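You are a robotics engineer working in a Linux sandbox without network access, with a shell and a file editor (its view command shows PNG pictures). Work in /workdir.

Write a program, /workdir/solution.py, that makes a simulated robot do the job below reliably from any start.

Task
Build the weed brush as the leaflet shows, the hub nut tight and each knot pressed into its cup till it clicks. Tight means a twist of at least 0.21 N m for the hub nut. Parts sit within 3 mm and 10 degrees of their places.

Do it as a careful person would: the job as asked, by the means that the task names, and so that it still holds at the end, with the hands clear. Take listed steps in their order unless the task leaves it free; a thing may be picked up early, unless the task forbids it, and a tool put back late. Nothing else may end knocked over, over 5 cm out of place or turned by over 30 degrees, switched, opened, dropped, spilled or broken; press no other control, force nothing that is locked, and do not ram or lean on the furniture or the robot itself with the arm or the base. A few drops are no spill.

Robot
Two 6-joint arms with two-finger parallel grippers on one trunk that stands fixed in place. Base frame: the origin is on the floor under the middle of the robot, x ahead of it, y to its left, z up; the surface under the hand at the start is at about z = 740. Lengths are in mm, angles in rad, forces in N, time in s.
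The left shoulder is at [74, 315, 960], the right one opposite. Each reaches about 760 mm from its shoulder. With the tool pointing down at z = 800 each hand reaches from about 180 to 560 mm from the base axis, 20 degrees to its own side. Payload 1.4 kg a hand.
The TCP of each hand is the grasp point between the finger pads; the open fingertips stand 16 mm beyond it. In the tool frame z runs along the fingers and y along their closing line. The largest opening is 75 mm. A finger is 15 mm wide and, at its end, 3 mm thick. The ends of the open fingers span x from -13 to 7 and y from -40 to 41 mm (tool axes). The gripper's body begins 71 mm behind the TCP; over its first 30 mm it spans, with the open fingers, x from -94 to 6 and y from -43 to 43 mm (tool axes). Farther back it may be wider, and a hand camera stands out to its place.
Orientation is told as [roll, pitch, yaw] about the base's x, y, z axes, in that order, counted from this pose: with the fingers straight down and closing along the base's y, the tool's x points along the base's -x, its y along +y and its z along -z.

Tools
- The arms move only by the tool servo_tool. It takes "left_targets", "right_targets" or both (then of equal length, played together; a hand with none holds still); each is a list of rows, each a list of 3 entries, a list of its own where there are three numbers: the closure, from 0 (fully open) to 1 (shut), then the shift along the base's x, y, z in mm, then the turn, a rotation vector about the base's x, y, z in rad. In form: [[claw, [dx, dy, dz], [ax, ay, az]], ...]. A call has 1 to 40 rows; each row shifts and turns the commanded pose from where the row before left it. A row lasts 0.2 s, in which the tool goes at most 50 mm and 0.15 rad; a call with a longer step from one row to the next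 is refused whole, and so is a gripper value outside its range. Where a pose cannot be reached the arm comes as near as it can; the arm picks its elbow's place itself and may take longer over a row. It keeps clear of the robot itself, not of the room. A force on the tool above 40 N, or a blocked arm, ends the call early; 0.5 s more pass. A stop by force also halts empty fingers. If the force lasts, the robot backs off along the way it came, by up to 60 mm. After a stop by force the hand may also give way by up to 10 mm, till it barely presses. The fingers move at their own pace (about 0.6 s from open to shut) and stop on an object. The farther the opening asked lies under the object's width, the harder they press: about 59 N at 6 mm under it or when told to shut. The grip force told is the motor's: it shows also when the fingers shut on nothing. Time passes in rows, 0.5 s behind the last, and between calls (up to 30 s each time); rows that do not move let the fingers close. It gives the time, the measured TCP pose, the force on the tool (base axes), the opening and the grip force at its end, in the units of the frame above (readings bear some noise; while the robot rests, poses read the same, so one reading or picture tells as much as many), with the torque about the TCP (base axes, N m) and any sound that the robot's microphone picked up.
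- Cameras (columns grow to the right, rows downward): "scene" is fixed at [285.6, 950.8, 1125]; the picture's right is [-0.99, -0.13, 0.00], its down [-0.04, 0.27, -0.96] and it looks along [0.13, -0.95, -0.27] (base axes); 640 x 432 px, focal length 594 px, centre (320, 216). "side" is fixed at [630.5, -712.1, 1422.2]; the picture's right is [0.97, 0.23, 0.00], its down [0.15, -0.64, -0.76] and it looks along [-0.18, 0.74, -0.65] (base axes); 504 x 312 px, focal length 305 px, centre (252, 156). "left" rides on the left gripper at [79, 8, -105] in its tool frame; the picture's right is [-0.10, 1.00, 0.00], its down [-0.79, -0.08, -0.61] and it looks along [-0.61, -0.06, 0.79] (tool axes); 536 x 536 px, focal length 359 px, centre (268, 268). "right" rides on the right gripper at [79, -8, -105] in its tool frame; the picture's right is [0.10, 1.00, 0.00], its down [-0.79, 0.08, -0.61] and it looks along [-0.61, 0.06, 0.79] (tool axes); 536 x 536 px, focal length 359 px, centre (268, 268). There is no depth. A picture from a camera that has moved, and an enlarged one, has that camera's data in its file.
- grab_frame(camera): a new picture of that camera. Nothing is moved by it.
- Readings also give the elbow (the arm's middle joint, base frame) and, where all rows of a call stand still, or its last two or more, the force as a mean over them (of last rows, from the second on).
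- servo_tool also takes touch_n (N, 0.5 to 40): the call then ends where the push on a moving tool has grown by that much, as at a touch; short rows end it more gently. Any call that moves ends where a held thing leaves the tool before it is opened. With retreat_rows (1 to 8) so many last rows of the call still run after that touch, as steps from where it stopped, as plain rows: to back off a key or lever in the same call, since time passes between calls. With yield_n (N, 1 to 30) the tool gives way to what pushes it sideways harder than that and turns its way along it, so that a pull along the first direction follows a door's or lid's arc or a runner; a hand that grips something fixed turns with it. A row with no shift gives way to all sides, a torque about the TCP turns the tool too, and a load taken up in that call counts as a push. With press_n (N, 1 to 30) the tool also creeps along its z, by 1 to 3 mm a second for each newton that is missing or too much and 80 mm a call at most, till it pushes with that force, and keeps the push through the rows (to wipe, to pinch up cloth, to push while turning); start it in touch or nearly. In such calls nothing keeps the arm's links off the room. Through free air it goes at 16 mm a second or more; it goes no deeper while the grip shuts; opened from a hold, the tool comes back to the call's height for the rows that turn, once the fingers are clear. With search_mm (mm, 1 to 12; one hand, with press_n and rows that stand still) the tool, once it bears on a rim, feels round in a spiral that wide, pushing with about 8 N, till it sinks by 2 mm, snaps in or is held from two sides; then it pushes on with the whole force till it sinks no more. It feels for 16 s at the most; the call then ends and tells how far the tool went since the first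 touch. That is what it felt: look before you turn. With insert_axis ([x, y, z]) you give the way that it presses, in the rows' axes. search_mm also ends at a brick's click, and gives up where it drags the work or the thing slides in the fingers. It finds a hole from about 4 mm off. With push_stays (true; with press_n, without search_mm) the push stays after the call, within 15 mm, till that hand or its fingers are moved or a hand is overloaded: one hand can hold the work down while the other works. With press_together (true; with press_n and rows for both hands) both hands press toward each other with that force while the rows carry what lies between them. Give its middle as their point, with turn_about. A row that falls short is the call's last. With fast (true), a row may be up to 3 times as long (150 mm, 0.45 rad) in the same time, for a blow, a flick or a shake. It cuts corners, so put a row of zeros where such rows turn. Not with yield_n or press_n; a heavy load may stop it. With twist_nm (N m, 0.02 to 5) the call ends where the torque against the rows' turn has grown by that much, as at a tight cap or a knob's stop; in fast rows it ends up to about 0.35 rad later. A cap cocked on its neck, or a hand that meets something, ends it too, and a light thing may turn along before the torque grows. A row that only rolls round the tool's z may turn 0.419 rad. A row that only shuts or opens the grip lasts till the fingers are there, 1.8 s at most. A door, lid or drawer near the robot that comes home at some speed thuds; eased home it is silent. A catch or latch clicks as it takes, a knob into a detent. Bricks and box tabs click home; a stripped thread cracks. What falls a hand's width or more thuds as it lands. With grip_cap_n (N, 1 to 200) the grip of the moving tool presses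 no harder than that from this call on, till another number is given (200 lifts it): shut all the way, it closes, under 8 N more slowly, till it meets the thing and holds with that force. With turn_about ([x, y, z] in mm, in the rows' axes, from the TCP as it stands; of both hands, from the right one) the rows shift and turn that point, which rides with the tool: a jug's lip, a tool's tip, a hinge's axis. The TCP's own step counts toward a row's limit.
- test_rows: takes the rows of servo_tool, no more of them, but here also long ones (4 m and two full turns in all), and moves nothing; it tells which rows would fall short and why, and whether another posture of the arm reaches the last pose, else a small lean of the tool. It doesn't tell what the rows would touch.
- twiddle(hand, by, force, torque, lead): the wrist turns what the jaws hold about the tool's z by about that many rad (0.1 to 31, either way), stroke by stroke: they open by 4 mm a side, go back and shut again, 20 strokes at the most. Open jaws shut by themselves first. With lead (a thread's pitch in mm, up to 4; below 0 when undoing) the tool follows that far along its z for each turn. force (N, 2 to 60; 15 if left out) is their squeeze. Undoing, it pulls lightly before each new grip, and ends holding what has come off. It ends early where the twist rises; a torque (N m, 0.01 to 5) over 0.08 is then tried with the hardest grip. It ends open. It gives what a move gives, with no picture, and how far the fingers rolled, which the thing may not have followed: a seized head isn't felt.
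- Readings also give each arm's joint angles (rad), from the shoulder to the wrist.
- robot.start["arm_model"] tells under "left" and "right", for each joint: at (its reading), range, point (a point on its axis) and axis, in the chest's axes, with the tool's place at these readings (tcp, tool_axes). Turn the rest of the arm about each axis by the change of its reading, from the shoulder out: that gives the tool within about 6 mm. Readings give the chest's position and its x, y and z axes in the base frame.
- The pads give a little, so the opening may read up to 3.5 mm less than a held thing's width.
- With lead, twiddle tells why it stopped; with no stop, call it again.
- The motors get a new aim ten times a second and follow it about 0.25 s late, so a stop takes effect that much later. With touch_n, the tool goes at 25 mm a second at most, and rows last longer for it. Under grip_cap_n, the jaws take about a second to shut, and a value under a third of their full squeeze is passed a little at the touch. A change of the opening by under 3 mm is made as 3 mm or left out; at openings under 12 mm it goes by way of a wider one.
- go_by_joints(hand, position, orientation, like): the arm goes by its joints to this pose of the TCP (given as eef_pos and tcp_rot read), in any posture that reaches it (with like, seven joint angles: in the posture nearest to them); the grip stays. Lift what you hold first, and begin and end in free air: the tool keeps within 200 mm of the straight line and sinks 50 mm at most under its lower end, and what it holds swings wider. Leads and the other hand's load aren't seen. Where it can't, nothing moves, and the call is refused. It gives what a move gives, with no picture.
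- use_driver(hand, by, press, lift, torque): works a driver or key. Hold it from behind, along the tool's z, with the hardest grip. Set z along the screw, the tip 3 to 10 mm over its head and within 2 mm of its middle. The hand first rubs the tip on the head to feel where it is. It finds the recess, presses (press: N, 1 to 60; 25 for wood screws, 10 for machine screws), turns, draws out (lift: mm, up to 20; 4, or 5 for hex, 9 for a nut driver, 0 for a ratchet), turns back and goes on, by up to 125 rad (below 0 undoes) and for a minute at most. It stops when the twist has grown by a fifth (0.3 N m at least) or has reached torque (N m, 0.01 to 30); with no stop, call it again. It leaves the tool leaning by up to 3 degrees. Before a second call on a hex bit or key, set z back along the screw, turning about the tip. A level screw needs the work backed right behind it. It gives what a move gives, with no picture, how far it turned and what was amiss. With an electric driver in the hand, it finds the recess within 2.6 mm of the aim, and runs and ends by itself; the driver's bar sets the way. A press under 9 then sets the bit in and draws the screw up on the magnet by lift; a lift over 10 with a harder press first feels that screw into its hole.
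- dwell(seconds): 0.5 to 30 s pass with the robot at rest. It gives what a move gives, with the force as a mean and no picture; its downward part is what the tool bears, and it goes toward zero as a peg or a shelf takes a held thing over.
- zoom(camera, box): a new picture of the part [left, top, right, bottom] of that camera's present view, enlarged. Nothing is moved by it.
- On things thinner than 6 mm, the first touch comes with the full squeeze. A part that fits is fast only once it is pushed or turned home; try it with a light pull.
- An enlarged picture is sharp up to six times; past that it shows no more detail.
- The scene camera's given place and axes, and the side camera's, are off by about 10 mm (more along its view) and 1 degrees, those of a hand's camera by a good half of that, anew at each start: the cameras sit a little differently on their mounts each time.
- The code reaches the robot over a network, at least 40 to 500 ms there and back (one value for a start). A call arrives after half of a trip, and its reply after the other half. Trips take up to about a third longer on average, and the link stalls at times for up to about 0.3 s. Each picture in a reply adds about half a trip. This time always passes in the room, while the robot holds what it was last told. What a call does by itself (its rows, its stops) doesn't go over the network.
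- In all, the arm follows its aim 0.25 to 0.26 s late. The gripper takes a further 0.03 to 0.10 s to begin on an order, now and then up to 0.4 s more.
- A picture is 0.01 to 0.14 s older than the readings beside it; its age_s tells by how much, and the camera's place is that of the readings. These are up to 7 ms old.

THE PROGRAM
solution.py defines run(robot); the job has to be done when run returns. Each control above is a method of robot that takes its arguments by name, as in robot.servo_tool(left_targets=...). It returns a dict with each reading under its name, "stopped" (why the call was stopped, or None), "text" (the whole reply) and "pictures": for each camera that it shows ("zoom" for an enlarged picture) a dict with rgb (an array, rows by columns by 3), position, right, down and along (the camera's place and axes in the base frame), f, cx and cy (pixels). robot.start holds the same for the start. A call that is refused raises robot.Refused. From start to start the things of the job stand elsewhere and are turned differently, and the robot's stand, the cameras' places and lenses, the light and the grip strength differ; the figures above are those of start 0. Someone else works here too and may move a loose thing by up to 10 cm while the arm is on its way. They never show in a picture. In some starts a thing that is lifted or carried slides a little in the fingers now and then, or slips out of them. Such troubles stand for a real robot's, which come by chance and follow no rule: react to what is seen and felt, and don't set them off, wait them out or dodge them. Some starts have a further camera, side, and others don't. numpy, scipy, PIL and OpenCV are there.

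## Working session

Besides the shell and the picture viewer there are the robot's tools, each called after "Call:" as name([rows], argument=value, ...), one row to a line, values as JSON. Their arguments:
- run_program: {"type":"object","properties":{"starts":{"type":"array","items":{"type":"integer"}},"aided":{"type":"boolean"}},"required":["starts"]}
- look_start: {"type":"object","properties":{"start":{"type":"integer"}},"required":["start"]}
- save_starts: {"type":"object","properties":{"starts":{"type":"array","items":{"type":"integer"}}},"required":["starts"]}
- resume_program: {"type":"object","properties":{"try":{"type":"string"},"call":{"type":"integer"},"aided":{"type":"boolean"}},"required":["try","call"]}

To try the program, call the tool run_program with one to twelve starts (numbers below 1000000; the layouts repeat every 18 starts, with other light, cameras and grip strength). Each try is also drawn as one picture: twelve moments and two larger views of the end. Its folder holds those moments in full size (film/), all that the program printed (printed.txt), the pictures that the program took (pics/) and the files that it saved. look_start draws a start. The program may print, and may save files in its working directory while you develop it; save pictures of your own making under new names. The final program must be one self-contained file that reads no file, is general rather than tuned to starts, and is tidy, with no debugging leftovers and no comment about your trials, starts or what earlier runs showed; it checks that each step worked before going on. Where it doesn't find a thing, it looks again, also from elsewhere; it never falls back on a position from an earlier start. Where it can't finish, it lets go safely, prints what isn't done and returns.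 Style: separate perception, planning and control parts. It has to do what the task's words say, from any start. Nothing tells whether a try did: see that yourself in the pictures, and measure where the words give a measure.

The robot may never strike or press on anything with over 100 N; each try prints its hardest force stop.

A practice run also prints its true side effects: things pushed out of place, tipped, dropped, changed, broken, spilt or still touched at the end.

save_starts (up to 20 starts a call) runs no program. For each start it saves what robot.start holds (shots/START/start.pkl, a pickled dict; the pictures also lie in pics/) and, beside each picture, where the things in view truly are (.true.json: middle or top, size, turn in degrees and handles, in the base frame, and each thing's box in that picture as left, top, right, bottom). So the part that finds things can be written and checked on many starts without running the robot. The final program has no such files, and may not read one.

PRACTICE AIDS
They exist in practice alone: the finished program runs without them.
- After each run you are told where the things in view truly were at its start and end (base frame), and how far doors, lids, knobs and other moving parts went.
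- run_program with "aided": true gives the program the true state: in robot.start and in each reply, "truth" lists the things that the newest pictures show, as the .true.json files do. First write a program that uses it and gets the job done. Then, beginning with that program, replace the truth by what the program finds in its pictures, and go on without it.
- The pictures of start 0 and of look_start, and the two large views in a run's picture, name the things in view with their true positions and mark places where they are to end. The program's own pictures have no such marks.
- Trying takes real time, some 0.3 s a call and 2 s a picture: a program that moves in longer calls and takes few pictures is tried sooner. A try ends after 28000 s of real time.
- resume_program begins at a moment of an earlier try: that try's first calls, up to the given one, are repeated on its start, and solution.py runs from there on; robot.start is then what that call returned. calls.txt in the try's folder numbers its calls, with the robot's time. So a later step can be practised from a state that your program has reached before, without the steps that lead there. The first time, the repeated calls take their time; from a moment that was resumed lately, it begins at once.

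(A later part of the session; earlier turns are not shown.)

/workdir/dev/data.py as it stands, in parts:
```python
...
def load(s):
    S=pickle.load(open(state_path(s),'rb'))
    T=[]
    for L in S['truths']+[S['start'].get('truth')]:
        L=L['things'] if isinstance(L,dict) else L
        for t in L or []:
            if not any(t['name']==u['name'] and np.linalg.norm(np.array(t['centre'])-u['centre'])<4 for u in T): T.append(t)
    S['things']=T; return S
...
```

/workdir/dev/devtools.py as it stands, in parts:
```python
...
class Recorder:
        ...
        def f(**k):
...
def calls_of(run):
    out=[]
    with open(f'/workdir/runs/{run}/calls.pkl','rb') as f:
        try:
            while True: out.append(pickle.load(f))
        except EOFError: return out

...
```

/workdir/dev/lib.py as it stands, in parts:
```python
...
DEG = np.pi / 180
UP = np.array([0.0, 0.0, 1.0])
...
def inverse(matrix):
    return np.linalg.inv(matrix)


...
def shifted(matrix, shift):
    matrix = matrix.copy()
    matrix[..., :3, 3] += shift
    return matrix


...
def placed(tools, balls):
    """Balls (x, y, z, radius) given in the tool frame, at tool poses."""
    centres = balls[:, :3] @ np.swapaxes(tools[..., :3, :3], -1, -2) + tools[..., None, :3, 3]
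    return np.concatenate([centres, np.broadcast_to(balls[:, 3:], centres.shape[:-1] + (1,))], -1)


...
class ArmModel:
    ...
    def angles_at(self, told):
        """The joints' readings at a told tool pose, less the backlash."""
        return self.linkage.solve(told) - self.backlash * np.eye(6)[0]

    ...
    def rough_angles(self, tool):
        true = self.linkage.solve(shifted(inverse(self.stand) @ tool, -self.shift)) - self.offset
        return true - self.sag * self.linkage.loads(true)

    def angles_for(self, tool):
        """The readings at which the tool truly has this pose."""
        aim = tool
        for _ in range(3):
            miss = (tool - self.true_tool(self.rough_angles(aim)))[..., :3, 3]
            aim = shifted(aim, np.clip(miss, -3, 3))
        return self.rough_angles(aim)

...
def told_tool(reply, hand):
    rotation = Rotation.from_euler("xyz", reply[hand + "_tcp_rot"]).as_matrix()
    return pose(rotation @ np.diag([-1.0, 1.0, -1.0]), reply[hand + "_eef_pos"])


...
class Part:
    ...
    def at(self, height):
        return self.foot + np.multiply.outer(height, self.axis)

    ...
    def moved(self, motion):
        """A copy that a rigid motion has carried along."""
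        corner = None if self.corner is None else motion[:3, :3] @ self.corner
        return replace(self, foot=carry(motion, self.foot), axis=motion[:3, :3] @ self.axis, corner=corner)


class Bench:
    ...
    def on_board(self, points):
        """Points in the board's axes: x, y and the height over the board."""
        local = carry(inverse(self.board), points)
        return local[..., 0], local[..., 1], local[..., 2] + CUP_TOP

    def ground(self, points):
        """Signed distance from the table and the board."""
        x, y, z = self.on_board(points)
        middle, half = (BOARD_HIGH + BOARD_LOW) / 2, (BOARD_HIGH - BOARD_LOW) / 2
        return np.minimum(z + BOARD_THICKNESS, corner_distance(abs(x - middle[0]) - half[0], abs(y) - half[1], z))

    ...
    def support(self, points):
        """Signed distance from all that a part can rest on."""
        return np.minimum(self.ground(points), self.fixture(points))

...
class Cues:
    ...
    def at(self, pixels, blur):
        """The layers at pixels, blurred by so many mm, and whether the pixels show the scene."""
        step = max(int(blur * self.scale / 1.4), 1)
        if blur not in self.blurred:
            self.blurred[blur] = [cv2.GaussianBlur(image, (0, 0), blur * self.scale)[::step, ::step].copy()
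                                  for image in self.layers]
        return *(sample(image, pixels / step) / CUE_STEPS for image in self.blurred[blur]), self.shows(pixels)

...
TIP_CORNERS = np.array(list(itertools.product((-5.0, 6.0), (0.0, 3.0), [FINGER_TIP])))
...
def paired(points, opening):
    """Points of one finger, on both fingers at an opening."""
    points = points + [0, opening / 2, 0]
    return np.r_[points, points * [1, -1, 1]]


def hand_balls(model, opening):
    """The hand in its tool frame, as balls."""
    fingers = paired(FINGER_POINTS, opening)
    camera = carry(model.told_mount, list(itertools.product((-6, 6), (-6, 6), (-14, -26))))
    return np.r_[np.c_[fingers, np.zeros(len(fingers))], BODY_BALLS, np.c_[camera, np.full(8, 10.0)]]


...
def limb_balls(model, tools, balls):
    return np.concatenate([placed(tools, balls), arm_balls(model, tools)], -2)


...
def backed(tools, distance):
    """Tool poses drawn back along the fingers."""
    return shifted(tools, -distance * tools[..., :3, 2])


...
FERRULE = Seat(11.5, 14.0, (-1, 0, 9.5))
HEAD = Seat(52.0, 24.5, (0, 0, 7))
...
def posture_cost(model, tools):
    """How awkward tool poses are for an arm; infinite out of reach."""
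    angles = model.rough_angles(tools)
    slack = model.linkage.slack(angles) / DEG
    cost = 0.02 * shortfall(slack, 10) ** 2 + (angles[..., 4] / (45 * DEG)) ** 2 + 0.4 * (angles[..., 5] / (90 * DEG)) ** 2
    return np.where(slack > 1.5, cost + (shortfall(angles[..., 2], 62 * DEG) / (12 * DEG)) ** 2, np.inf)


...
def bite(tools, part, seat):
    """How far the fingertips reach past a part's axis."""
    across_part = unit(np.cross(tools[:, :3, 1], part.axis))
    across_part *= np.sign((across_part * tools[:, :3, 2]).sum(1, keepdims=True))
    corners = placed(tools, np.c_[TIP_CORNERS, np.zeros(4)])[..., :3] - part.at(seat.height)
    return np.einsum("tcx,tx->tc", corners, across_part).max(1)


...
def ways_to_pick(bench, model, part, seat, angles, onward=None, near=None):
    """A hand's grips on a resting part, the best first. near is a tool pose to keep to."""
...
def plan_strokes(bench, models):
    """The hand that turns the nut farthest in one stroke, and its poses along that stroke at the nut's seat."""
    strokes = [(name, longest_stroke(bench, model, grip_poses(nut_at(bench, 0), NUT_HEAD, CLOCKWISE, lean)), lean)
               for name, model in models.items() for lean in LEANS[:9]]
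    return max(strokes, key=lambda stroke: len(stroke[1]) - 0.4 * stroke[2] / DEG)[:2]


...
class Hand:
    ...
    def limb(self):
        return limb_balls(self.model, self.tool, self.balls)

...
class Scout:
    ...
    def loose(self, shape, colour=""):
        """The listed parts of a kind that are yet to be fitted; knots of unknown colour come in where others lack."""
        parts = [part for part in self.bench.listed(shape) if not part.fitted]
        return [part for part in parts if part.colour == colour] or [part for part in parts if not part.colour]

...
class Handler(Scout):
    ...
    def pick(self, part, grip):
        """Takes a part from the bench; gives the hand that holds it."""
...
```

```bash
cd /workdir; cp -r src tmp/src_033; cp dev/lib.py tmp/lib_033.py; sed -n 255,360p runs/033_start101/out.txt | cut -c1-330
```

```text
    #194 t=378.2  r[13] p=[449.8, 35.0, 835.9] F=[0.9, 0.7, 0.6] Mz=-0.01 w=28.9   
    #195 t=381.8  l[14] p=[340.4, 136.9, 962.2] F=[0.9, -0.8, 0.9] Mz=-0.01 w=74.7   
    #196 zoom right
    #197 zoom left
  cups right [-0.3  0.9  0.1] q 0.61
  cups left [-1.  -0.6 -0.2] q 0.67
  inhand q 0.73 dfoot [-1.   -0.54  0.59] dtop [-0.57 -0.52  0.59] nut [454.5   26.66 815.26] ax=[0.03 0.01 1.  ] tilt=1.6 | ERR [-0.3  1.7 -0.1] tilt=1 yaw=-27.0 hub nut
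    #198 t=385.1  r[4] p=[451.4, 39.7, 830.6] F=[1.2, 0.0, 0.1] Mz=0.01 w=28.9   
      off [1.3 0.6 0.8] 0.4 elbow 60
    #199 t=387.2  r[7] p=[449.9, 39.4, 811.7] F=[1.2, -0.1, -0.4] Mz=0.01 w=28.9   
  height -0.1 foot off [-0.12  0.19] axis [-0.   -0.01  1.  ]
  height -0.1 foot off [-0.12  0.19] axis [-0.   -0.01  1.  ]
    #200 t=388.9  r[5] p=[449.4, 39.4, 810.5] F=[1.5, 1.0, 4.9] Mz=-0.02 w=28.9   
  height -1.3 foot off [-0.65  0.11] axis [-0. -0.  1.]
    #201 zoom right
    #202 zoom left
  cups right [-1.7  0.1 -0.4] q 0.58
  cups left [-1.3 -0.8 -0.2] q 0.68
  inhand q 0.77 dfoot [-1.19 -0.88  0.58] dtop [-0.7  -0.63  0.57] nut [453.97  30.19 791.38] ax=[0.02 0.01 1.  ] tilt=1.4 | ERR [-1.8  0.2 -1. ] tilt=0 yaw=-27.0 hub nut
  height -0.2 foot off [-0.37 -0.02] axis [0.02 0.01 1.  ]
    #203 t=392.2  r[4] p=[449.6, 39.7, 812.1] F=[0.0, -0.5, -0.4] Mz=0.0 w=28.9   
    #204 t=393.3  r[2] p=[449.7, 39.5, 812.3] F=[-1.0, -1.1, -0.5] Mz=0.0 w=39.6   
    #205 t=394.8  r[4] p=[439.3, 31.0, 855.2] F=[0.2, -1.2, -0.5] Mz=0.05 w=39.6   
      off [ 0.1 -0.4 -0.1] 0.1 elbow 66
SAVED job_205 t=394.8 cpu=58 rss=501 clock=19:41
===== 2 tighten the hub nut
    #206 t=397.9  l[10] p=[278.4, 395.9, 979.4] F=[-1.6, -1.6, -1.0] Mz=0.0 w=74.7   
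    #207 t=402.2  r[22] p=[450.8, 12.7, 1060.9] F=[-3.2, -3.2, -2.7] Mz=0.01 w=45.9   ['right hand out of reach, approached as far as the arm can: row 17 (row 17: joint 4 at its end (1 is at the shoulder); short by 16.0 mm and 0.122 rad)']
!!! the right hand was stopped: it cannot go as far ['persist', 'tighten_nut', 'turn_nut', 'regrip_nut', 'reach', 'move', 'follow', 'play']
Trouble: the right hand was stopped: it cannot go as far.
    #208 t=407.5  r[23] p=[266.7, -416.6, 976.4] F=[-1.1, 1.3, -0.7] Mz=0.04 w=45.9   
    #209 t=411.5  l[16] p=[432.7, 49.7, 935.9] F=[-1.1, 0.8, -0.6] Mz=-0.01 w=74.7   
    #210 zoom left
  DISC_TURN 0
  disc (array([455.6,  30.1]), -0.06) []
    #211 t=415.4  l[12] p=[280.4, 396.3, 981.1] F=[1.4, -0.4, -0.5] Mz=0.04 w=74.7   
    #212 t=423.9  r[39] p=[506.2, 67.3, 917.7] F=[-1.1, -0.2, -1.3] Mz=-0.03 w=45.9   
    #213 t=425.5  r[10] p=[468.7, 40.2, 866.0] F=[2.2, 2.1, 0.1] Mz=0.0 w=45.9   ['right hand out of reach, approached as far as the arm can: row 4 (row 4: joint 4 at its end (1 is at the shoulder); short by 13.0 mm and 0.07 rad)']
!!! the right hand was stopped: it cannot go as far ['turn_nut', 'regrip_nut', 'slide_round', 'line', 'trace', 'follow', 'play']
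Trouble: the right hand was stopped: it cannot go as far.
    #214 t=431.2  r[25] p=[255.5, -425.7, 976.1] F=[-0.4, 0.3, 1.3] Mz=-0.01 w=45.9   
    #215 t=435.2  l[16] p=[431.2, 51.5, 934.2] F=[-0.1, 0.4, 0.2] Mz=-0.04 w=74.7   
    #216 zoom left
  DISC_TURN 2
  disc (array([455.4,  29.6]), -0.13) []
    #217 t=438.9  l[12] p=[279.9, 394.5, 980.9] F=[1.2, 1.3, 0.1] Mz=0.02 w=74.7   
    #218 t=441.4  l[9] p=[292.4, 348.4, 899.4] F=[0.4, 0.4, -0.3] Mz=0.01 w=74.7   
    #219 zoom left
    #220 t=444.5  l[10] p=[294.0, 194.5, 899.9] F=[0.1, -0.4, -1.0] Mz=-0.06 w=74.7   
    #221 zoom left
    #222 t=447.4  l[9] p=[276.8, 49.5, 900.7] F=[-1.1, 0.6, 0.2] Mz=-0.02 w=74.7   
    #223 zoom left
    #224 t=450.0  l[8] p=[389.9, 89.6, 902.8] F=[-0.7, 0.7, -0.8] Mz=-0.02 w=74.7   
    #225 zoom left
    #226 t=452.9  l[9] p=[403.7, 227.6, 902.0] F=[-2.4, 0.6, -0.8] Mz=-0.01 w=74.7   
    #227 zoom left
    #228 t=455.8  l[9] p=[405.9, 371.1, 903.3] F=[-0.1, 0.3, 0.7] Mz=-0.02 w=74.7   
    #229 zoom left
    #230 t=458.5  l[8] p=[500.4, 334.3, 897.8] F=[-0.2, 0.8, 0.0] Mz=0.0 w=74.7   
    #231 zoom left
    #232 t=461.1  l[8] p=[490.4, 205.6, 897.6] F=[0.7, 0.4, -0.3] Mz=-0.01 w=74.7   
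    #233 zoom left
    #234 t=463.8  l[8] p=[480.2, 80.5, 896.1] F=[-0.8, 0.5, 0.4] Mz=0.01 w=74.7   
    #235 zoom left
    #236 t=467.3  l[12] p=[277.0, 395.5, 981.2] F=[1.7, 0.4, 0.7] Mz=0.03 w=74.7   
    #237 t=471.2  r[16] p=[286.8, -255.9, 884.3] F=[-0.8, 0.0, 0.7] Mz=-0.01 w=74.7   
    #238 zoom right
    #239 t=474.1  r[9] p=[267.3, -101.8, 886.6] F=[0.2, -0.1, 0.0] Mz=0.0 w=74.7   
    #240 zoom right
    #241 t=477.0  r[9] p=[250.6, 42.8, 891.7] F=[0.1, -1.2, -0.4] Mz=0.0 w=74.7   
    #242 zoom right
    #243 t=479.7  r[8] p=[375.6, -8.3, 895.2] F=[-1.7, -0.3, -0.4] Mz=0.03 w=74.7   
    #244 zoom right
    #245 t=482.3  r[8] p=[398.2, -142.2, 888.8] F=[0.7, 1.2, 0.6] Mz=0.02 w=74.7   
    #246 zoom right
    #247 t=485.2  r[9] p=[416.2, -296.5, 886.2] F=[0.9, -0.3, 0.1] Mz=0.0 w=74.7   
    #248 zoom right
    #249 t=487.7  r[7] p=[508.0, -266.7, 893.2] F=[0.2, -0.1, 1.5] Mz=-0.03 w=74.7   
    #250 zoom right
    #251 t=490.4  r[8] p=[493.7, -132.8, 893.1] F=[-1.5, 0.1, -0.8] Mz=-0.04 w=74.7   
    #252 zoom right
    #253 t=493.1  r[8] p=[472.9, -5.2, 895.9] F=[0.8, -0.7, 0.7] Mz=0.02 w=74.7   
    #254 zoom right
    #255 t=497.1  r[15] p=[276.0, -407.3, 983.1] F=[2.1, -0.4, 1.2] Mz=-0.03 w=74.7   
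    #256 t=512.5  r[25] p=[528.8, -63.8, 937.8] F=[-4.0, -1.9, -1.9] Mz=-0.03 w=45.9   ['right hand out of reach, approached as far as the arm can: row 20 (row 20: joint 4 at its end (1 is at the shoulder); short by 11.0 mm and 0.052 rad)']
!!! the right hand was stopped: it cannot go as far ['persist', 'tighten_nut', 'turn_nut', 'regrip_nut', 'reach', 'move', 'follow', 'play']
Trouble: the right hand was stopped: it cannot go as far.
    #257 t=517.4  r[21] p=[256.2, -418.6, 977.0] F=[0.3, 0.0, -0.2] Mz=0.04 w=45.9   
    #258 t=521.4  l[16] p=[434.9, 50.7, 936.2] F=[1.1, 1.5, -0.1] Mz=-0.03 w=74.7   
    #259 zoom left
  DISC_TURN 0
  disc (array([455.1,  29.9]), -0.12) []
    #260 t=525.2  l[12] p=[279.3, 395.4, 980.6] F=[2.8, 0.0, 1.1] Mz=0.01 w=74.7   
    #261 t=530.5  r[25] p=[529.7, -40.4, 930.2] F=[-5.3, -3.0, -2.5] Mz=-0.02 w=45.9   ['right hand out of reach, approached as far as the arm can: row 21 (row 21: joint 4 at its end (1 is at the shoulder); short by 11.0 mm and 0.052 rad)']
!!! the right hand was stopped: it cannot go as far ['persist', 'tighten_nut', 'turn_nut', 'regrip_nut', 'reach', 'move', 'follow', 'play']
Trouble: the right hand was stopped: it cannot go as far.
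    #262 t=535.6  r[22] p=[253.3, -419.5, 978.1] F=[1.5, -0.3, 1.0] Mz=0.02 w=45.9   
    #263 t=539.6  l[16] p=[432.0, 51.2, 933.1] F=[0.6, 0.0, -1.0] Mz=0.04 w=74.7   
    #264 zoom left
  DISC_TURN 0
  disc (array([455.3,  30. ]), -0.1) []
    #265 t=543.5  l[12] p=[279.5, 396.5, 983.2] F=[1.2, -0.2, -0.1] Mz=0.03 w=74.7   
    #266 t=549.2  r[25] p=[501.6, 64.5, 908.2] F=[-1.9, -1.1, -1.4] Mz=-0.02 w=45.9   
    #267 t=550.8  r[9] p=[466.8, 38.3, 867.4] F=[1.5, 1.9, 0.0] Mz=-0.01 w=45.9   ['right hand out of reach, approached as far as the arm can: row 4 (row 4: joint 4 at its end (1 is at the shoulder); short by 15.0 mm and 0.07 rad)']
!!! the right hand was stopped: it cannot go as far ['turn_nut', 'regrip_nut', 'slide_round', 'line', 'trace', 'follow', 'play']
Trouble: the right hand was stopped: it cannot go as far.
```

```bash
cd /workdir; sed -n '/^class Linkage/,$p' src/10_base.py
```

```text
class Linkage:
    """Closed-form kinematics of an arm.

    The angles are: heading, shoulder, elbow, wrist pitch, wrist tip and roll.
    """

    def __init__(self, model, chest):
        point = np.array(model["point"]) + chest
        axis, at = np.array(model["axis"]), model["at"]
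        self.base = np.array([point[0, 0], point[0, 1], point[1, 2]])
        self.shoulder = np.linalg.norm((point[1] - point[0])[:2])
        self.upper = np.linalg.norm(point[3] - point[1])
        forearm = point[4] - point[3]
        self.fore = np.linalg.norm(forearm)
        self.bend = at[1] + at[3] - np.arccos(forearm[2] / self.fore)
        to_axis = point[5] - point[4]
        link = to_axis - unit(axis[5]) * (to_axis @ unit(axis[5]))
        self.wrist = np.linalg.norm(link)
        self.hand = np.array(model["tool_axes"]) @ (model["tcp"] + chest - point[4] - link)
        ranges = np.array(model["range"])[[0, 1, 3, 4, 5, 6]]
        ranges[0] = np.sort(ranges[0] * axis[0, 2])
        ranges[2, 0] = self.bend
        ranges[4] -= ranges[4].mean()
        self.low, self.high = ranges.T

    def _plane(self, q):
        """Elbow, wrist and flange as (out, up) in the arm's plane."""
        slopes = [q[..., 1], q[..., 1] + q[..., 2] - self.bend, q[..., 1:4].sum(-1)]
        steps = [length * np.stack([np.sin(slope), np.cos(slope)], -1)
                 for length, slope in zip((self.upper, self.fore, self.wrist), slopes)]
        return np.cumsum(steps, axis=0) + [self.shoulder, 0]

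    def joints_at(self, q):
        """Places of the elbow, the wrist and the flange."""
        plane = self._plane(q)
        out = plane[..., 0]
        return self.base + np.stack([out * np.cos(q[..., 0]), out * np.sin(q[..., 0]), plane[..., 1]], -1)

    def forward(self, q):
        rotation = about(2, q[..., 0]) @ about(1, q[..., 1:4].sum(-1)) @ about(0, q[..., 4]) @ about(2, q[..., 5])
        return pose(rotation, self.joints_at(q)[2] + rotation @ self.hand)

    def solve(self, tool):
        """Angles for tool poses; a pose out of reach gets an elbow angle under its range."""
        rotation = tool[..., :3, :3]
        flange = tool[..., :3, 3] - rotation @ self.hand - self.base
        heading = np.arctan2(flange[..., 1], flange[..., 0])
        local = about(2, -heading) @ rotation
        slope = np.arctan2(local[..., 0, 2], local[..., 2, 2]) % (2 * np.pi)
        out = np.hypot(flange[..., 0], flange[..., 1]) - self.shoulder - self.wrist * np.sin(slope)
        up = flange[..., 2] - self.wrist * np.cos(slope)
        cosine = (out ** 2 + up ** 2 - self.upper ** 2 - self.fore ** 2) / (2 * self.upper * self.fore)
        knee = np.arccos(np.clip(cosine, -1, 1))
        shoulder = np.arctan2(out, up) - np.arctan2(self.fore * np.sin(knee), self.upper + self.fore * np.cos(knee))
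        elbow = knee + self.bend
        return np.stack([heading, shoulder, elbow - np.maximum(cosine - 1, 0), slope - shoulder - elbow,
                         -np.arcsin(np.clip(local[..., 1, 2], -1, 1)),
                         np.arctan2(local[..., 1, 0], local[..., 1, 1])], -1)

    def slack(self, q):
        """Distance of the tightest joint from its end; a nearly straight elbow and the trunk count as ends."""
        spare = np.array([0, 0, 0.3, 0, 0.3, 0])
        guard = placed(self.forward(q), GUARD_BALLS)
        return np.minimum(np.minimum(q - self.low - spare, self.high - q - spare).min(-1),
                          (trunk_distance(guard[..., :3]) - guard[..., 3]).min(-1) / 150)

    def loads(self, q):
        """Gravity's lever on each joint, in arm lengths, about its usual value."""
        elbow, wrist, flange = self._plane(q)[..., 0]
        slope = q[..., 1:4].sum(-1)
        mass = about(1, slope) @ about(0, q[..., 4]) @ about(2, q[..., 5]) @ (self.hand * [1, 1, 0.5])
        hand = flange + mass[..., 0]
        zero = np.zeros_like(hand)
        return np.stack([zero, (elbow + wrist + hand) / 1000 - 1, (wrist + hand - 2 * elbow) / 500 - 1,
                         (hand - wrist) / 150, -np.cos(slope) * mass[..., 1] / 80, zero], -1)


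class ArmModel:
    """An arm's true pose from its readings: the trunk's tilt, joint offsets, sag and the camera's mount."""

    def __init__(self, hand, start):
        self.hand = hand
        self.linkage = Linkage(start["arm_model"][hand], np.array(start["chest position"]))
        self.told_mount = inverse(told_tool(start, hand)) @ told_camera(start["pictures"][hand])
        self.mount = self.told_mount.copy()
        self.stand = np.eye(4)
        self.offset, self.sag, self.shift = np.zeros(6), np.zeros(6), np.zeros(3)
        self.heading, self.backlash = self.linkage.solve(told_tool(start, hand))[0], 0.0

    def note(self, told):
        """Keeps track of the backlash of the upright joint, which gravity does not take up."""
        heading = self.linkage.solve(told)[0]
        self.heading, self.backlash = heading, np.clip(self.backlash + heading - self.heading, -BACKLASH, BACKLASH)

    def angles_at(self, told):
        """The joints' readings at a told tool pose, less the backlash."""
        return self.linkage.solve(told) - self.backlash * np.eye(6)[0]

    def true_tool(self, told):
        linkage = self.linkage
        drift = 100 * (linkage.solve(shifted(linkage.forward(told), self.shift / 100)) - told)
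        return self.stand @ linkage.forward(told + drift + self.offset + self.sag * linkage.loads(told))

    def rough_angles(self, tool):
        true = self.linkage.solve(shifted(inverse(self.stand) @ tool, -self.shift)) - self.offset
        return true - self.sag * self.linkage.loads(true)

    def angles_for(self, tool):
        """The readings at which the tool truly has this pose."""
        aim = tool
        for _ in range(3):
            miss = (tool - self.true_tool(self.rough_angles(aim)))[..., :3, 3]
            aim = shifted(aim, np.clip(miss, -3, 3))
        return self.rough_angles(aim)

    def slack(self, tool):
        return self.linkage.slack(self.rough_angles(tool))

    def heading_to(self, point):
        return np.arctan2(point[1] - self.linkage.base[1], point[0] - self.linkage.base[0])


def told_tool(reply, hand):
    rotation = Rotation.from_euler("xyz", reply[hand + "_tcp_rot"]).as_matrix()
    return pose(rotation @ np.diag([-1.0, 1.0, -1.0]), reply[hand + "_eef_pos"])


def told_camera(picture):
    u, _, v = np.linalg.svd(np.array([picture["right"], picture["down"], picture["along"]]).T)
    return pose(u @ v, picture["position"])


def poses_between(first, second, count):
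    """Poses along the straight line and the shortest turn from one pose to another."""
    share = np.linspace(0, 1, count)[:, None]
    rotation = turn(share * turn_vector(second[:3, :3] @ first[:3, :3].T)) @ first[:3, :3]
    return pose(rotation, first[:3, 3] + share * (second[:3, 3] - first[:3, 3]))
```

```bash
cd /workdir; cat > tmp/t1.py <<'E'
import sys; sys.path.insert(0,'/workdir/dev')
from devtools import *
run='033_start101'
job=pickle.load(open(f'runs/{run}/job_205.pkl','rb'))
m=job.models['right']; print('offset',m.offset/DEG); print('range',m.linkage.low/DEG if hasattr(m.linkage,'low') else vars(m.linkage))
name,stroke=plan_strokes(job.bench,job.models); print(name,len(stroke))
print((m.angles_for(stroke)/DEG).round()[::6])
print((m.angles_for(backed(shifted(stroke[0],8*UP),65))/DEG).round())
C={c[0]:c for c in calls_of(run)}
for n in (205,207,212,213,256,261,266,267):
    r=C[n][3]; print(n,(np.array(r['right_joint angles'])/DEG).round(1),(m.angles_at(told_tool(r,'right'))/DEG).round(1))
print(C[207][3]['text'])
E
./py tmp/t1.py
```

```text
offset [ 0.11  0.88  0.22  2.65  0.73 -0.39]
range [-148.    -88.     13.77  -88.    -88.   -118.  ]
right 76
[[  42.   63.   48.   69.  -11. -111.]
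 [  42.   63.   48.   66.  -11.  -93.]
 [  42.   63.   48.   63.  -11.  -74.]
 [  42.   63.   48.   60.  -10.  -56.]
 [  41.   63.   48.   58.   -8.  -39.]
 [  41.   63.   48.   56.   -5.  -21.]
 [  40.   63.   48.   56.   -2.   -4.]
 [  40.   63.   48.   56.    1.   13.]
 [  40.   63.   48.   57.    4.   31.]
 [  39.   63.   48.   59.    6.   48.]
 [  39.   63.   48.   62.    8.   66.]
 [  39.   63.   48.   65.    8.   84.]
 [  39.   63.   48.   68.    8.  103.]]
[  41.   71.    8.   95.  -10. -112.]
205 [40.8 47.3  0.  66.2 46.5 89.7  2.5] [40.8 47.3 66.2 46.5 -0.3  2.6]
207 [ 40.6  39.    0.   35.7  84.   81.  -96.3] [ 40.6  38.9  35.9  83.8  -9.  -96.3]
212 [  40.5   63.9    0.    23.    78.2   79.7 -112.4] [  40.4   63.7   23.3   78.   -10.3 -112.4]
213 [  40.9   63.8    0.    32.3   82.    79.6 -112.4] [  40.8   63.7   32.5   81.9  -10.4 -112.4]
256 [ 28.7  55.2   0.   32.9  81.8  81.2 -92.5] [ 28.7  55.2  33.   81.7  -8.8 -92.5]
261 [ 30.5  57.3   0.   31.   81.2  80.2 -98.5] [ 30.5  57.3  31.   81.2  -9.8 -98.4]
266 [  40.6   64.     0.    24.3   78.5   79.7 -112.5] [  40.5   63.9   24.6   78.3  -10.2 -112.5]
267 [  40.8   63.2    0.    33.1   82.2   79.4 -112.1] [  40.7   63.2   33.1   82.1  -10.6 -112. ]
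time_s: 402.2
left_eef_pos: [278.3, 396.3, 979.6]
left_tcp_rot: [0.01, 0.072, 0.366]
left_wrist_force: [-0.1, -0.2, -1.1]
left_moment: [0.01, 0.02, 0.0]
left_grip_width: 74.7
left_finger_force: 0.0
left_joint angles: [-0.401, 0.103, 0.0, 1.735, 1.375, 1.583, -0.033]
left_elbow: [104.0, 317.9, 1223.1]
right_eef_pos: [450.8, 12.7, 1060.9]
right_tcp_rot: [-0.389, -0.106, 2.44]
right_wrist_force: [-3.2, -3.2, -2.7]
right_moment: [0.1, -0.17, 0.01]
right_grip_width: 45.9
right_finger_force: 0.1
right_joint angles: [0.709, 0.681, 0.0, 0.623, 1.466, 1.414, -1.681]
right_elbow: [201.2, -179.0, 1165.1]
right hand out of reach, approached as far as the arm can: row 17 (row 17: joint 4 at its end (1 is at the shoulder); short by 16.0 mm and 0.122 rad)
right joints allow a turn about the tool's z of: [0.0, -0.349]
chest position: [0.1, -0.2, 960.2]
chest axes: [[1.0, 0.0, 0.0], [0.0, 1.0, 0.0], [0.0, 0.0, 1.0]]
```

```bash
cd /workdir; sed -n 1310,1450p runs/033_start106/out.txt | cut -c1-230 | grep -v "zoom"
```

```text
PICK right black knot [ 794.74 -309.17  758.75] [0.38 0.92 0.09] seat 11.5 angle 125 open 19.0 cost 13.5
    #803 t=1740.8  l[13] p=[279.0, 394.0, 981.3] F=[1.9, 0.5, 0.4] Mz=0.0 w=34.8   
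    #804 t=1744.5  r[14] p=[677.0, -300.9, 898.4] F=[-2.2, 0.3, -0.1] Mz=0.01 w=35.8   
    #806 t=1749.2  r[17] p=[717.5, -353.2, 807.6] F=[-0.2, -0.4, 0.6] Mz=-0.04 w=35.8   
  seen black knot [ 793.89 -310.63  758.75] ax=[0.39 0.92 0.09] tilt=84.8 q 0.85 open 19.0 cost 13.3
    #808 t=1752.0  r[5] p=[749.7, -341.9, 796.7] F=[-2.4, 0.8, 0.5] Mz=0.0 w=18.9   
      off [ 0.6 -1.4  4. ] 0.4 elbow 65
    #809 t=1753.6  r[4] p=[757.3, -336.0, 787.5] F=[-1.5, 0.1, 0.4] Mz=-0.01 w=18.9   
      off [-0.1  1.2 -0.4] 0.3 elbow 61
    #810 t=1755.7  r[6] p=[772.0, -332.1, 780.3] F=[-0.7, -0.1, 0.7] Mz=0.02 w=18.9   
      off [-0.5 -0.8  0.8] 0.4 elbow 51
    #811 t=1757.2  r[2] p=[773.4, -332.5, 782.8] F=[-0.2, -0.6, 0.0] Mz=0.0 w=0.0   
  take False 0.0 part in tool [ 4.65  5.8  15.61] [-0.82  0.    0.58]
    #812 t=1758.7  r[2] p=[773.4, -332.5, 783.0] F=[-0.7, 0.4, 0.0] Mz=-0.01 w=19.0   
    #813 t=1761.0  r[7] p=[716.6, -354.4, 803.0] F=[3.5, -0.7, -1.6] Mz=-0.01 w=19.0   
      off [-1.9  0.7 -6.7] 0.8 elbow 79
!!! the right hand did not get hold of the black knot ['<module>', 'run', 'whole', 'go_on', 'persist', 'fit_knot', 'take_knot', 'pick']
Trouble: the right hand did not get hold of the black knot.
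    #814 t=1765.5  r[18] p=[274.4, -406.3, 983.4] F=[0.1, 0.1, -0.1] Mz=0.0 w=19.0   
    #815 t=1769.9  l[18] p=[483.3, 2.4, 913.3] F=[-1.3, 0.4, -0.6] Mz=0.0 w=74.9   
  DISC_TURN 0
  disc (array([549.8, -45.5]), 45.74) []
PICK right black knot [ 774.47 -148.87  758.75] [-0.92 -0.37  0.09] seat 52.0 angle -35 open 31.5 cost 13.5
    #817 t=1774.7  l[14] p=[279.7, 394.6, 980.0] F=[1.3, 0.1, 0.9] Mz=0.03 w=74.9   
    #818 t=1779.1  r[18] p=[658.4, -163.1, 899.3] F=[-1.2, -0.5, -0.2] Mz=0.01 w=46.0   
    #820 t=1782.5  r[10] p=[694.2, -159.1, 817.5] F=[-1.0, 0.5, 0.5] Mz=-0.02 w=46.0   
  seen black knot [ 773.74 -149.46  758.75] ax=[-0.93 -0.37  0.09] tilt=84.8 q 0.8 open 31.5 cost 12.8
    #822 t=1785.5  r[6] p=[725.1, -158.9, 796.2] F=[-2.5, -1.0, 0.0] Mz=-0.02 w=30.9   
      off [ 1.2 -0.3  0.6] 0.5 elbow 54
    #823 t=1787.4  r[5] p=[731.8, -157.2, 789.5] F=[-2.1, 0.0, 0.6] Mz=0.02 w=30.9   
      off [-0.5  0.7 -0.2] 0.3 elbow 48
    #824 t=1790.5  r[11] p=[750.5, -155.8, 779.7] F=[-2.3, 0.1, 1.3] Mz=-0.03 w=30.9   
      off [-0.7 -0.   0.6] 0.2 elbow 28
    #825 t=1792.0  r[2] p=[752.7, -157.6, 782.4] F=[-1.0, 0.2, 0.5] Mz=0.0 w=0.0   
  take False 0.0 part in tool [ 5.45  4.99 11.03] [ 0.57 -0.01 -0.82]
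    #826 t=1793.6  r[2] p=[751.0, -157.3, 779.5] F=[-1.3, -1.2, -0.3] Mz=-0.02 w=32.0   
    #827 t=1796.4  r[10] p=[691.0, -156.4, 809.7] F=[-0.3, 0.2, -0.8] Mz=0.03 w=32.0   
      off [-2.3  2.  -7.3] 0.9 elbow 69
!!! the right hand did not get hold of the black knot ['<module>', 'run', 'whole', 'go_on', 'persist', 'fit_knot', 'take_knot', 'pick']
Trouble: the right hand did not get hold of the black knot.
    #829 t=1798.7  r[5] p=[655.4, -159.0, 840.3] F=[3.7, 1.6, -1.6] Mz=0.04 w=32.0   
      off [0.5 0.1 3.7] 0.5 elbow 83
    #830 t=1802.3  r[14] p=[276.6, -405.6, 984.7] F=[0.7, 0.8, -0.8] Mz=0.01 w=32.0   
    #831 t=1806.8  l[18] p=[483.6, 0.7, 915.1] F=[-0.6, -0.3, 0.9] Mz=-0.02 w=74.9   
  DISC_TURN 0
  disc (array([549.9, -45.3]), 45.67) []
    #833 t=1811.1  l[14] p=[279.2, 395.1, 978.5] F=[0.5, 0.5, 0.7] Mz=0.0 w=74.9   
    #834 t=1815.1  l[15] p=[205.7, 19.1, 905.6] F=[-1.1, 0.0, 0.4] Mz=-0.02 w=74.9   
    #836 t=1818.0  l[8] p=[282.3, -49.5, 908.2] F=[-1.2, 1.5, -0.8] Mz=-0.03 w=74.9   
    #838 t=1821.0  l[8] p=[357.3, -117.1, 892.7] F=[-0.2, -0.2, 0.7] Mz=0.01 w=74.9   
    #840 t=1823.9  l[8] p=[427.8, -27.4, 895.4] F=[1.6, -0.6, -0.3] Mz=0.02 w=74.9   
    #842 t=1826.8  l[8] p=[356.6, 46.8, 911.4] F=[-1.5, 1.1, 0.7] Mz=-0.01 w=74.9   
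    #844 t=1829.9  l[8] p=[294.0, 119.7, 902.0] F=[0.9, 0.1, -0.2] Mz=-0.01 w=74.9   
    #846 t=1832.8  l[8] p=[388.6, 200.8, 902.2] F=[-0.4, -0.3, 0.1] Mz=0.05 w=74.9   
    #848 t=1835.7  l[8] p=[450.4, 117.0, 902.5] F=[-0.8, -0.1, -0.1] Mz=0.01 w=74.9   
    #850 t=1838.7  l[8] p=[515.6, 36.5, 894.7] F=[0.3, 0.4, 0.5] Mz=0.0 w=74.9   
    #852 t=1842.7  l[13] p=[279.9, 393.5, 977.8] F=[-0.6, -0.3, -0.9] Mz=-0.01 w=74.9   
    #853 t=1846.2  r[13] p=[579.1, -395.9, 907.4] F=[-1.7, 0.9, -0.3] Mz=-0.02 w=75.0   
    #855 t=1849.1  r[8] p=[511.1, -307.5, 911.8] F=[1.2, 0.1, -0.5] Mz=0.01 w=75.0   
    #857 t=1852.1  r[8] p=[430.0, -199.4, 910.8] F=[1.2, 1.0, 0.2] Mz=0.04 w=75.0   
    #859 t=1855.0  r[8] p=[514.5, -142.1, 913.0] F=[-1.0, -1.3, -0.5] Mz=-0.01 w=75.0   
    #861 t=1858.0  r[8] p=[574.0, -245.1, 905.2] F=[0.0, -0.8, 0.3] Mz=0.02 w=75.0   
    #863 t=1860.9  r[8] p=[647.8, -334.3, 891.7] F=[0.8, 0.5, 0.0] Mz=0.0 w=75.0   
    #865 t=1863.9  r[8] p=[694.3, -238.8, 874.9] F=[0.8, -0.4, 0.1] Mz=0.01 w=75.0   
    #867 t=1866.9  r[8] p=[616.2, -153.4, 890.4] F=[1.8, 0.8, -0.7] Mz=-0.02 w=75.0   
    #869 t=1869.8  r[8] p=[548.2, -59.2, 904.7] F=[-0.9, -0.4, -0.3] Mz=-0.02 w=75.0   
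    #871 t=1874.0  r[14] p=[275.0, -405.0, 981.7] F=[0.5, -0.6, 1.0] Mz=-0.01 w=75.0   
PICK right black knot [ 800.05 -310.48  758.75] [0.32 0.94 0.09] seat 11.5 angle -85 open 19.0 cost 15.0
    #872 t=1888.9  r[19] p=[732.6, -305.3, 850.4] F=[-1.3, 0.5, -0.2] Mz=0.0 w=36.0   
    #874 t=1892.3  r[10] p=[731.4, -303.1, 808.2] F=[1.6, -0.8, -0.3] Mz=0.02 w=36.0   
  seen black knot [ 797.9  -311.51  758.75] ax=[0.27 0.96 0.09] tilt=84.8 q 0.97 open 19.0 cost 14.5
    #876 t=1895.2  r[5] p=[760.5, -321.6, 802.8] F=[-2.0, 0.9, 0.5] Mz=-0.01 w=19.0   
      off [ 1.4 -0.3  6.4] 1.0 elbow 62
    #877 t=1897.2  r[5] p=[767.6, -324.6, 791.3] F=[-1.5, 0.2, 0.7] Mz=0.0 w=19.0   
      off [ 0.6 -0.6  0.6] 0.4 elbow 57
    #878 t=1899.5  r[7] p=[781.2, -329.0, 781.6] F=[-1.8, 0.0, 0.9] Mz=0.02 w=19.0   
      off [-0.3 -0.2  1.2] 0.2 elbow 47
    #879 t=1900.9  r[2] p=[783.1, -329.0, 783.9] F=[0.2, -0.9, 0.4] Mz=0.0 w=0.0   
  take False 0.0 part in tool [-1.94 -6.29 15.03] [ 1.   -0.   -0.08]
    #880 t=1902.4  r[2] p=[781.4, -328.7, 780.2] F=[1.3, -0.5, -0.7] Mz=0.0 w=19.0   
    #881 t=1904.8  r[8] p=[729.5, -309.4, 814.8] F=[1.3, -0.1, -0.6] Mz=0.01 w=19.0   
      off [-0.9 -0.2 -2.5] 0.6 elbow 76
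!!! the right hand did not get hold of the black knot ['<module>', 'run', 'whole', 'go_on', 'persist', 'fit_knot', 'take_knot', 'pick']
Trouble: the right hand did not get hold of the black knot.
    #882 t=1908.9  r[16] p=[276.6, -407.6, 983.1] F=[1.7, -0.8, 0.2] Mz=-0.04 w=19.0   
    #883 t=1913.3  l[18] p=[484.1, 3.4, 915.5] F=[-0.3, 0.8, 0.1] Mz=-0.01 w=74.9   
  DISC_TURN 0
  disc (array([550. , -45.4]), 45.73) []
PICK right black knot [ 797.9  -311.51  758.75] [0.27 0.96 0.09] seat 11.5 angle -80 open 19.0 cost 25.9
    #885 t=1918.0  l[14] p=[279.1, 391.6, 978.4] F=[2.6, 0.1, 0.2] Mz=0.06 w=74.9   
    #886 t=1922.6  r[19] p=[710.3, -333.0, 824.3] F=[-1.5, 0.5, -0.4] Mz=0.02 w=36.0   
    #888 t=1926.0  r[10] p=[733.6, -302.1, 816.7] F=[-1.9, -1.2, 0.1] Mz=-0.03 w=36.0   
!!! the black knot is no longer where it was ['whole', 'go_on', 'persist', 'fit_knot', 'take_knot', 'pick', 'inspect']
Trouble: the black knot is no longer where it was.
    #890 t=1931.1  r[16] p=[706.5, -257.5, 886.4] F=[-0.6, 0.4, 0.5] Mz=-0.01 w=75.0   
    #892 t=1935.1  r[13] p=[699.1, -350.7, 880.3] F=[1.0, -0.2, 0.7] Mz=0.01 w=75.0   
    #894 t=1938.3  r[9] p=[648.1, -303.2, 909.4] F=[1.3, -0.5, 0.3] Mz=0.02 w=75.0   
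    #896 t=1943.2  r[12] p=[275.2, -403.5, 977.4] F=[-0.6, -0.7, -0.3] Mz=0.0 w=75.0   
    #897 t=1947.7  l[18] p=[482.6, 2.9, 913.3] F=[-1.0, 0.2, -0.3] Mz=-0.02 w=74.9   
  DISC_TURN 0
  disc (array([550. , -45.3]), 45.68) []
!!! no hand can bring a black knot to a cup ['_run_code', '<module>', 'run', 'whole', 'go_on', 'persist', 'fit_knot', 'take_knot']
Trouble: no hand can bring a black knot to a cup.
    #899 t=1950.5  l[5] p=[482.5, 2.2, 913.2] F=[0.4, 0.2, -0.4] Mz=-0.04 w=74.9   
  DISC_TURN 0
  disc (array([549.7, -45.6]), 45.81) []
    #901 t=1954.8  l[14] p=[279.8, 391.2, 983.2] F=[-0.5, -1.1, -2.2] Mz=0.04 w=74.9   
```

```bash
cd /workdir; ls runs/033_start106/job_* | tr '\n' ' '; cat > tmp/t1.py <<'E'
import sys; sys.path.insert(0,'/workdir/dev')
from devtools import *
run='033_start106'
files=sorted(glob.glob(f'runs/{run}/job_*.pkl'),key=lambda f:int(f.split('_')[-1][:-4]))
job=pickle.load(open(files[-1],'rb')); b=job.bench; m=job.models['right']; L=m.linkage
print(L.upper,L.fore,L.wrist,L.hand,L.base,L.shoulder,m.offset/DEG, m.mount[:3,3],m.told_mount[:3,3])
for p in job.loose('knot','black'):
    print(p.middle,p.axis,np.round(b.on_board(p.middle)))
    for seat in (FERRULE,HEAD):
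        G=ways_to_pick(b,m,p,seat,np.r_[np.arange(-175,-4,5),np.arange(5,176,5)]*DEG)
        for g in G[:5]:
            t=g.tool; balls=hand_balls(m,g.opening); limb=limb_balls(m,t,balls); d=b.support(limb[:,:3])-limb[:,3]
            print('  ',seat.height,'ang',round(g.angle/DEG),'open',g.opening,'cost',round(g.cost,1),'bite',bite(t[None],p,seat).round(1),'lean',round(np.degrees(np.arccos(-t[2,2]))),'closing z',t[2,1].round(2),'q',(m.rough_angles(t)/DEG).round(),'post',posture_cost(m,t).round(1),'tips',b.ground(placed(t,np.c_[paired(TIP_CORNERS,g.opening),np.zeros(8)])[:,:3]).min().round(1),'cam',d[-13:-5].min().round(1),'seat in tool',p.moved(inverse(t)).at(seat.height).round(1))
E
./py tmp/t1.py
```

```text
runs/033_start106/job_163.pkl runs/033_start106/job_186.pkl runs/033_start106/job_277.pkl runs/033_start106/job_280.pkl runs/033_start106/job_301.pkl runs/033_start106/job_333.pkl runs/033_start106/job_354.pkl runs/033_start106/job_392.pkl runs/033_start106/job_413.pkl runs/033_start106/job_458.pkl runs/033_start106/job_479.pkl runs/033_start106/job_521.pkl runs/033_start106/job_569.pkl runs/033_start106/job_604.pkl runs/033_start106/job_636.pkl runs/033_start106/job_681.pkl runs/033_start106/job_702.pkl runs/033_start106/job_730.pkl runs/033_start106/job_766.pkl runs/033_start106/job_77.pkl runs/033_start106/job_800.pkl 264.04946506289315 252.2770897247707 74.03772686302466 [ 44.05   0.02 166.32] [  59.8 -300.   960. ] 19.99699977496624 [ 0.12  0.58 -0.04  2.14  1.02 -0.89] [ 68.51  -8.59 -91.39] [  79.69   -8.16 -104.56]
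[ 794.74 -309.17  758.75] [0.38 0.92 0.09] [ -13. -361.   10.]
   11.5 ang 125 open 19.0 cost 13.5 bite [2.2] lean 62 closing z -0.76 q [ -5.  78.  51. -11. -25. -73.] post 1.4 tips -1.1 cam 23.1 seat in tool [ 3.9  2.5 14.7]
   11.5 ang 130 open 19.0 cost 13.7 bite [2.4] lean 64 closing z -0.76 q [ -6.  79.  51. -12. -31. -73.] post 1.6 tips -1.1 cam 14.4 seat in tool [ 4.3  2.5 14.3]
   11.5 ang 120 open 19.0 cost 13.9 bite [2.1] lean 59 closing z -0.76 q [ -3.  78.  51.  -8. -19. -73.] post 1.3 tips -1.1 cam 31.5 seat in tool [ 3.4  2.5 15.1]
   11.5 ang 115 open 19.0 cost 14.5 bite [2.] lean 57 closing z -0.76 q [ -2.  78.  48.  -5. -12. -72.] post 1.6 tips -1.1 cam 39.7 seat in tool [ 2.8  2.5 15.3]
   11.5 ang 125 open 19.0 cost 14.6 bite [2.6] lean 58 closing z -0.7 q [ -5.  80.  42.   1. -26. -72.] post 3.3 tips -1.0 cam 25.7 seat in tool [ 3.5  2.5 14.5]
[ 774.47 -148.87  758.75] [-0.92 -0.37  0.09] [  86. -233.   10.]
   52.0 ang -35 open 31.5 cost 13.5 bite [5.3] lean 54 closing z -0.42 q [ 15.  82.  34.   9.   8. -24.] post 6.4 tips -0.7 cam 3.6 seat in tool [ 3.6  1.5 10.1]
   52.0 ang -35 open 29.5 cost 14.0 bite [5.8] lean 54 closing z -0.42 q [ 15.  82.  34.   9.   8. -24.] post 6.6 tips -0.3 cam 3.2 seat in tool [3.3 2.5 9.8]
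   52.0 ang -35 open 31.5 cost 15.7 bite [2.6] lean 54 closing z -0.42 q [ 15.  81.  34.   9.   8. -24.] post 6.2 tips 1.8 cam 6.3 seat in tool [ 5.7  1.5 11.9]
```

```bash
cd /workdir; cat > tmp/t2.py <<'E'
import re,glob,numpy as np
np.set_printoptions(precision=1,suppress=True,linewidth=200)
ok=[]
for f in sorted(glob.glob('runs/03[23]_*/out.txt')):
    L=open(f).read().split('\n'); last={}; pick=None
    for i,l in enumerate(L):
        if l.startswith('PICK'): pick=l
        if l.startswith('PASS') or 'tighten' in l: pick=None
        m=re.search(r'#(\d+) t=\S+\s+([lr])\[\d+\] p=(\[.*?\])',l)
        if m:
            p=np.array(eval(m[3])); prev=last.get(m[2]); last[m[2]]=p
            if L[i+1].startswith('  take') and pick:
                d=p-prev
                if 'False' in L[i+1] or np.linalg.norm(d)>2: print(f[5:17],m[1],d,L[i+1][:80],pick[:110])
                if 'True' in L[i+1]: ok.append(d)
print(len(ok),np.mean(ok,0),np.std(ok,0))
E
python3 tmp/t2.py
```

```text
032_start45/ 509 [-0.3  0.1 -3.3]   take True 22.8 part in tool [0.98 0.33 4.83] [-1.   -0.    0.01] PICK right brown knot [ 504.05 -322.31  758.75] [ 0.84 -0.54  0.09] seat 52.0 angle 90 open 36.5 cost 0.1
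032_start54/ 280 [1.9 0.1 1.3]   take True 12.6 part in tool [ 1.04  1.75 13.03] [ 0.91  0.   -0.42] PICK left white knot [600.75 222.68 758.75] [-0.4  -0.91  0.09] seat 11.5 angle -65 open 26.0 cost 0.6
032_start54/ 896 [ 1.5 -0.8  1.1]   take True 12.6 part in tool [ 0.09  0.03 12.18] [-1.   -0.   -0.09] PICK left brown knot [434.29 223.63 770.75] [ 0.99 -0.09  0.09] seat 11.5 angle 85 open 24.0 cost 1.3
032_start55/ 309 [ 0.6 -0.8  2. ]   take True 12.5 part in tool [-1.63  0.24 10.73] [-1.   -0.   -0.09] PICK left white knot [571.96 293.9  758.75] [-0.16  0.98  0.09] seat 11.5 angle 85 open 26.0 cost 0.6
032_start55/ 643 [-0.6 -1.7 -1.3]   take True 12.7 part in tool [-0.2   0.06 11.3 ] [-1.   -0.01 -0.09] PICK left brown knot [447.8  282.39 770.75] [1.   0.01 0.09] seat 11.5 angle 85 open 24.0 cost 1.3
032_start57/ 347 [2.  0.6 1. ]   take True 22.8 part in tool [1.12 0.29 7.22] [-0.58 -0.   -0.81] PICK right white knot [ 409.9  -221.17  779.5 ] [0. 0. 1.] seat 52.0 angle 35 open 36.5 cost 0.6
032_start57/ 662 [1.6 0.  2.1]   take True 20.7 part in tool [7.58 0.56 9.42] [ 0.5  -0.01 -0.87] PICK right brown knot [470.2  195.81 758.75] [-0.99 -0.11  0.09] seat 52.0 angle -30 open 36.5 cost 3.3
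032_start58/ 85 [ 0.4  0.1 -1.2]   take False 0.0 part in tool [-0.13  0.12  9.16] [-0.09  0.   -1.  ] PICK right hub [295.67 -62.4  756.5 ] [0. 0. 1.] seat 8.5 angle 5 open 56.0 cost 2.2
032_start58/ 798 [ 0.2  0.9 -2. ]   take True 12.8 part in tool [-2.13  1.26  9.42] [-1.    0.01 -0.1 ] PICK right brown knot [ 338.65 -325.43  768.12] [ 0.93 -0.01  0.37] seat 11.5 angle 85 open 26.0 cost 0.4
032_start88/ 381 [-0.3  0.3 -1. ]   take False 0.0 part in tool [-1.56 -0.96  8.74] [0.97 0.   0.26] PICK left white knot [211.35  58.84 755.98] [-0.66  0.74  0.15] seat 11.5 angle -105 open 26.0 cost 2.7
032_start88/ 393 [ 0.1  0.7 -0.1]   take False 0.0 part in tool [-1.98 -0.72 11.74] [1.   0.   0.08] PICK left white knot [209.86  56.12 765.63] [-0.74  0.67 -0.1 ] seat 11.5 angle -95 open 26.0 cost 0.7
032_start88/ 737 [0.7 0.3 1.3]   take False 20.0 part in tool [ 3.41 -3.58 15.79] [ 0.91 -0.   -0.42] PICK right brown knot [715.06 -97.61 758.75] [-0.66  0.74  0.09] seat 52.0 angle -65 open 31.5 cost 8.1
033_start101 126 [ 1.2  0.6 -0.5]   take False 0.0 part in tool [ 0.4  -0.2   9.52] [-0.26  0.   -0.97] PICK right nut [ 296.33 -204.29  759.5 ] [0. 0. 1.] seat 15.0 angle 15 open 42.0 cost 0.1
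033_start102 107 [0.6 0.2 0.1]   take False 0.0 part in tool [0.01 0.77 9.56] [-0.42 -0.   -0.91] PICK right nut [ 435.2  -344.12  759.5 ] [0. 0. 1.] seat 15.0 angle 25 open 42.0 cost 0.2
033_start102 300 [ 2.1 -0.5  0.8]   take True 22.7 part in tool [1.12 0.81 7.09] [-0.58  0.   -0.81] PICK right white knot [ 408.94 -221.4   779.5 ] [0. 0. 1.] seat 52.0 angle 35 open 36.5 cost 0.6
033_start103 288 [-0.8  0.4 -2. ]   take True 12.6 part in tool [-0.98 -0.33  8.62] [ 1. -0. -0.] PICK left white knot [437.39 183.31 758.75] [-0.93  0.36  0.09] seat 11.5 angle -90 open 26.0 cost 0.0
033_start105 569 [1.5 0.4 1.3]   take True 22.6 part in tool [ 1.85 -0.22  6.59] [-0.65  0.01 -0.76] PICK right black knot [ 480.43 -164.67  779.5 ] [0. 0. 1.] seat 52.0 angle 40 open 36.5 cost 1.0
033_start106 739 [2.4 0.1 0.1]   take True 12.6 part in tool [ 0.6   2.38 11.87] [ 0.94 -0.01 -0.35] PICK left black knot [422.63 206.25 758.75] [-0.7  -0.71  0.09] seat 11.5 angle -70 open 26.0 cost 0.2
033_start106 811 [ 1.4 -0.4  2.5]   take False 0.0 part in tool [ 4.65  5.8  15.61] [-0.82  0.    0.58] PICK right black knot [ 794.74 -309.17  758.75] [0.38 0.92 0.09] seat 11.5 angle 125 open 19.0 cost 13.5
033_start106 825 [ 2.2 -1.8  2.7]   take False 0.0 part in tool [ 5.45  4.99 11.03] [ 0.57 -0.01 -0.82] PICK right black knot [ 774.47 -148.87  758.75] [-0.92 -0.37  0.09] seat 52.0 angle -35 open 31.5 cost 13.5
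033_start106 879 [1.9 0.  2.3]   take False 0.0 part in tool [-1.94 -6.29 15.03] [ 1.   -0.   -0.08] PICK right black knot [ 800.05 -310.48  758.75] [0.32 0.94 0.09] seat 11.5 angle -85 open 19.0 cost 15.0
033_start97/ 109 [-1.1  1.7  0.7]   take True 29.0 part in tool [-6.33 -0.85  9.55] [-0.32  0.   -0.95] PICK left nut [ 357.72 -105.34  759.5 ] [0. 0. 1.] seat 15.0 angle 20 open 42.0 cost 0.0
033_start97/ 239 [2.5 0.2 0.6]   take True 23.0 part in tool [1.59 0.5  7.71] [-0.51 -0.   -0.86] PICK left white knot [410.19 280.28 779.5 ] [0. 0. 1.] seat 52.0 angle 30 open 36.5 cost 0.6
033_start97/ 664 [2.6 0.1 0.4]   take True 12.2 part in tool [ 2.09 -1.01 12.98] [ 0.91  0.   -0.42] PICK right black knot [ 592.81 -159.8   758.75] [-0.9   0.42  0.09] seat 11.5 angle -65 open 26.0 cost 0.6
389 [ 0.3 -0.  -0.1] [0.6 0.5 0.5]
```

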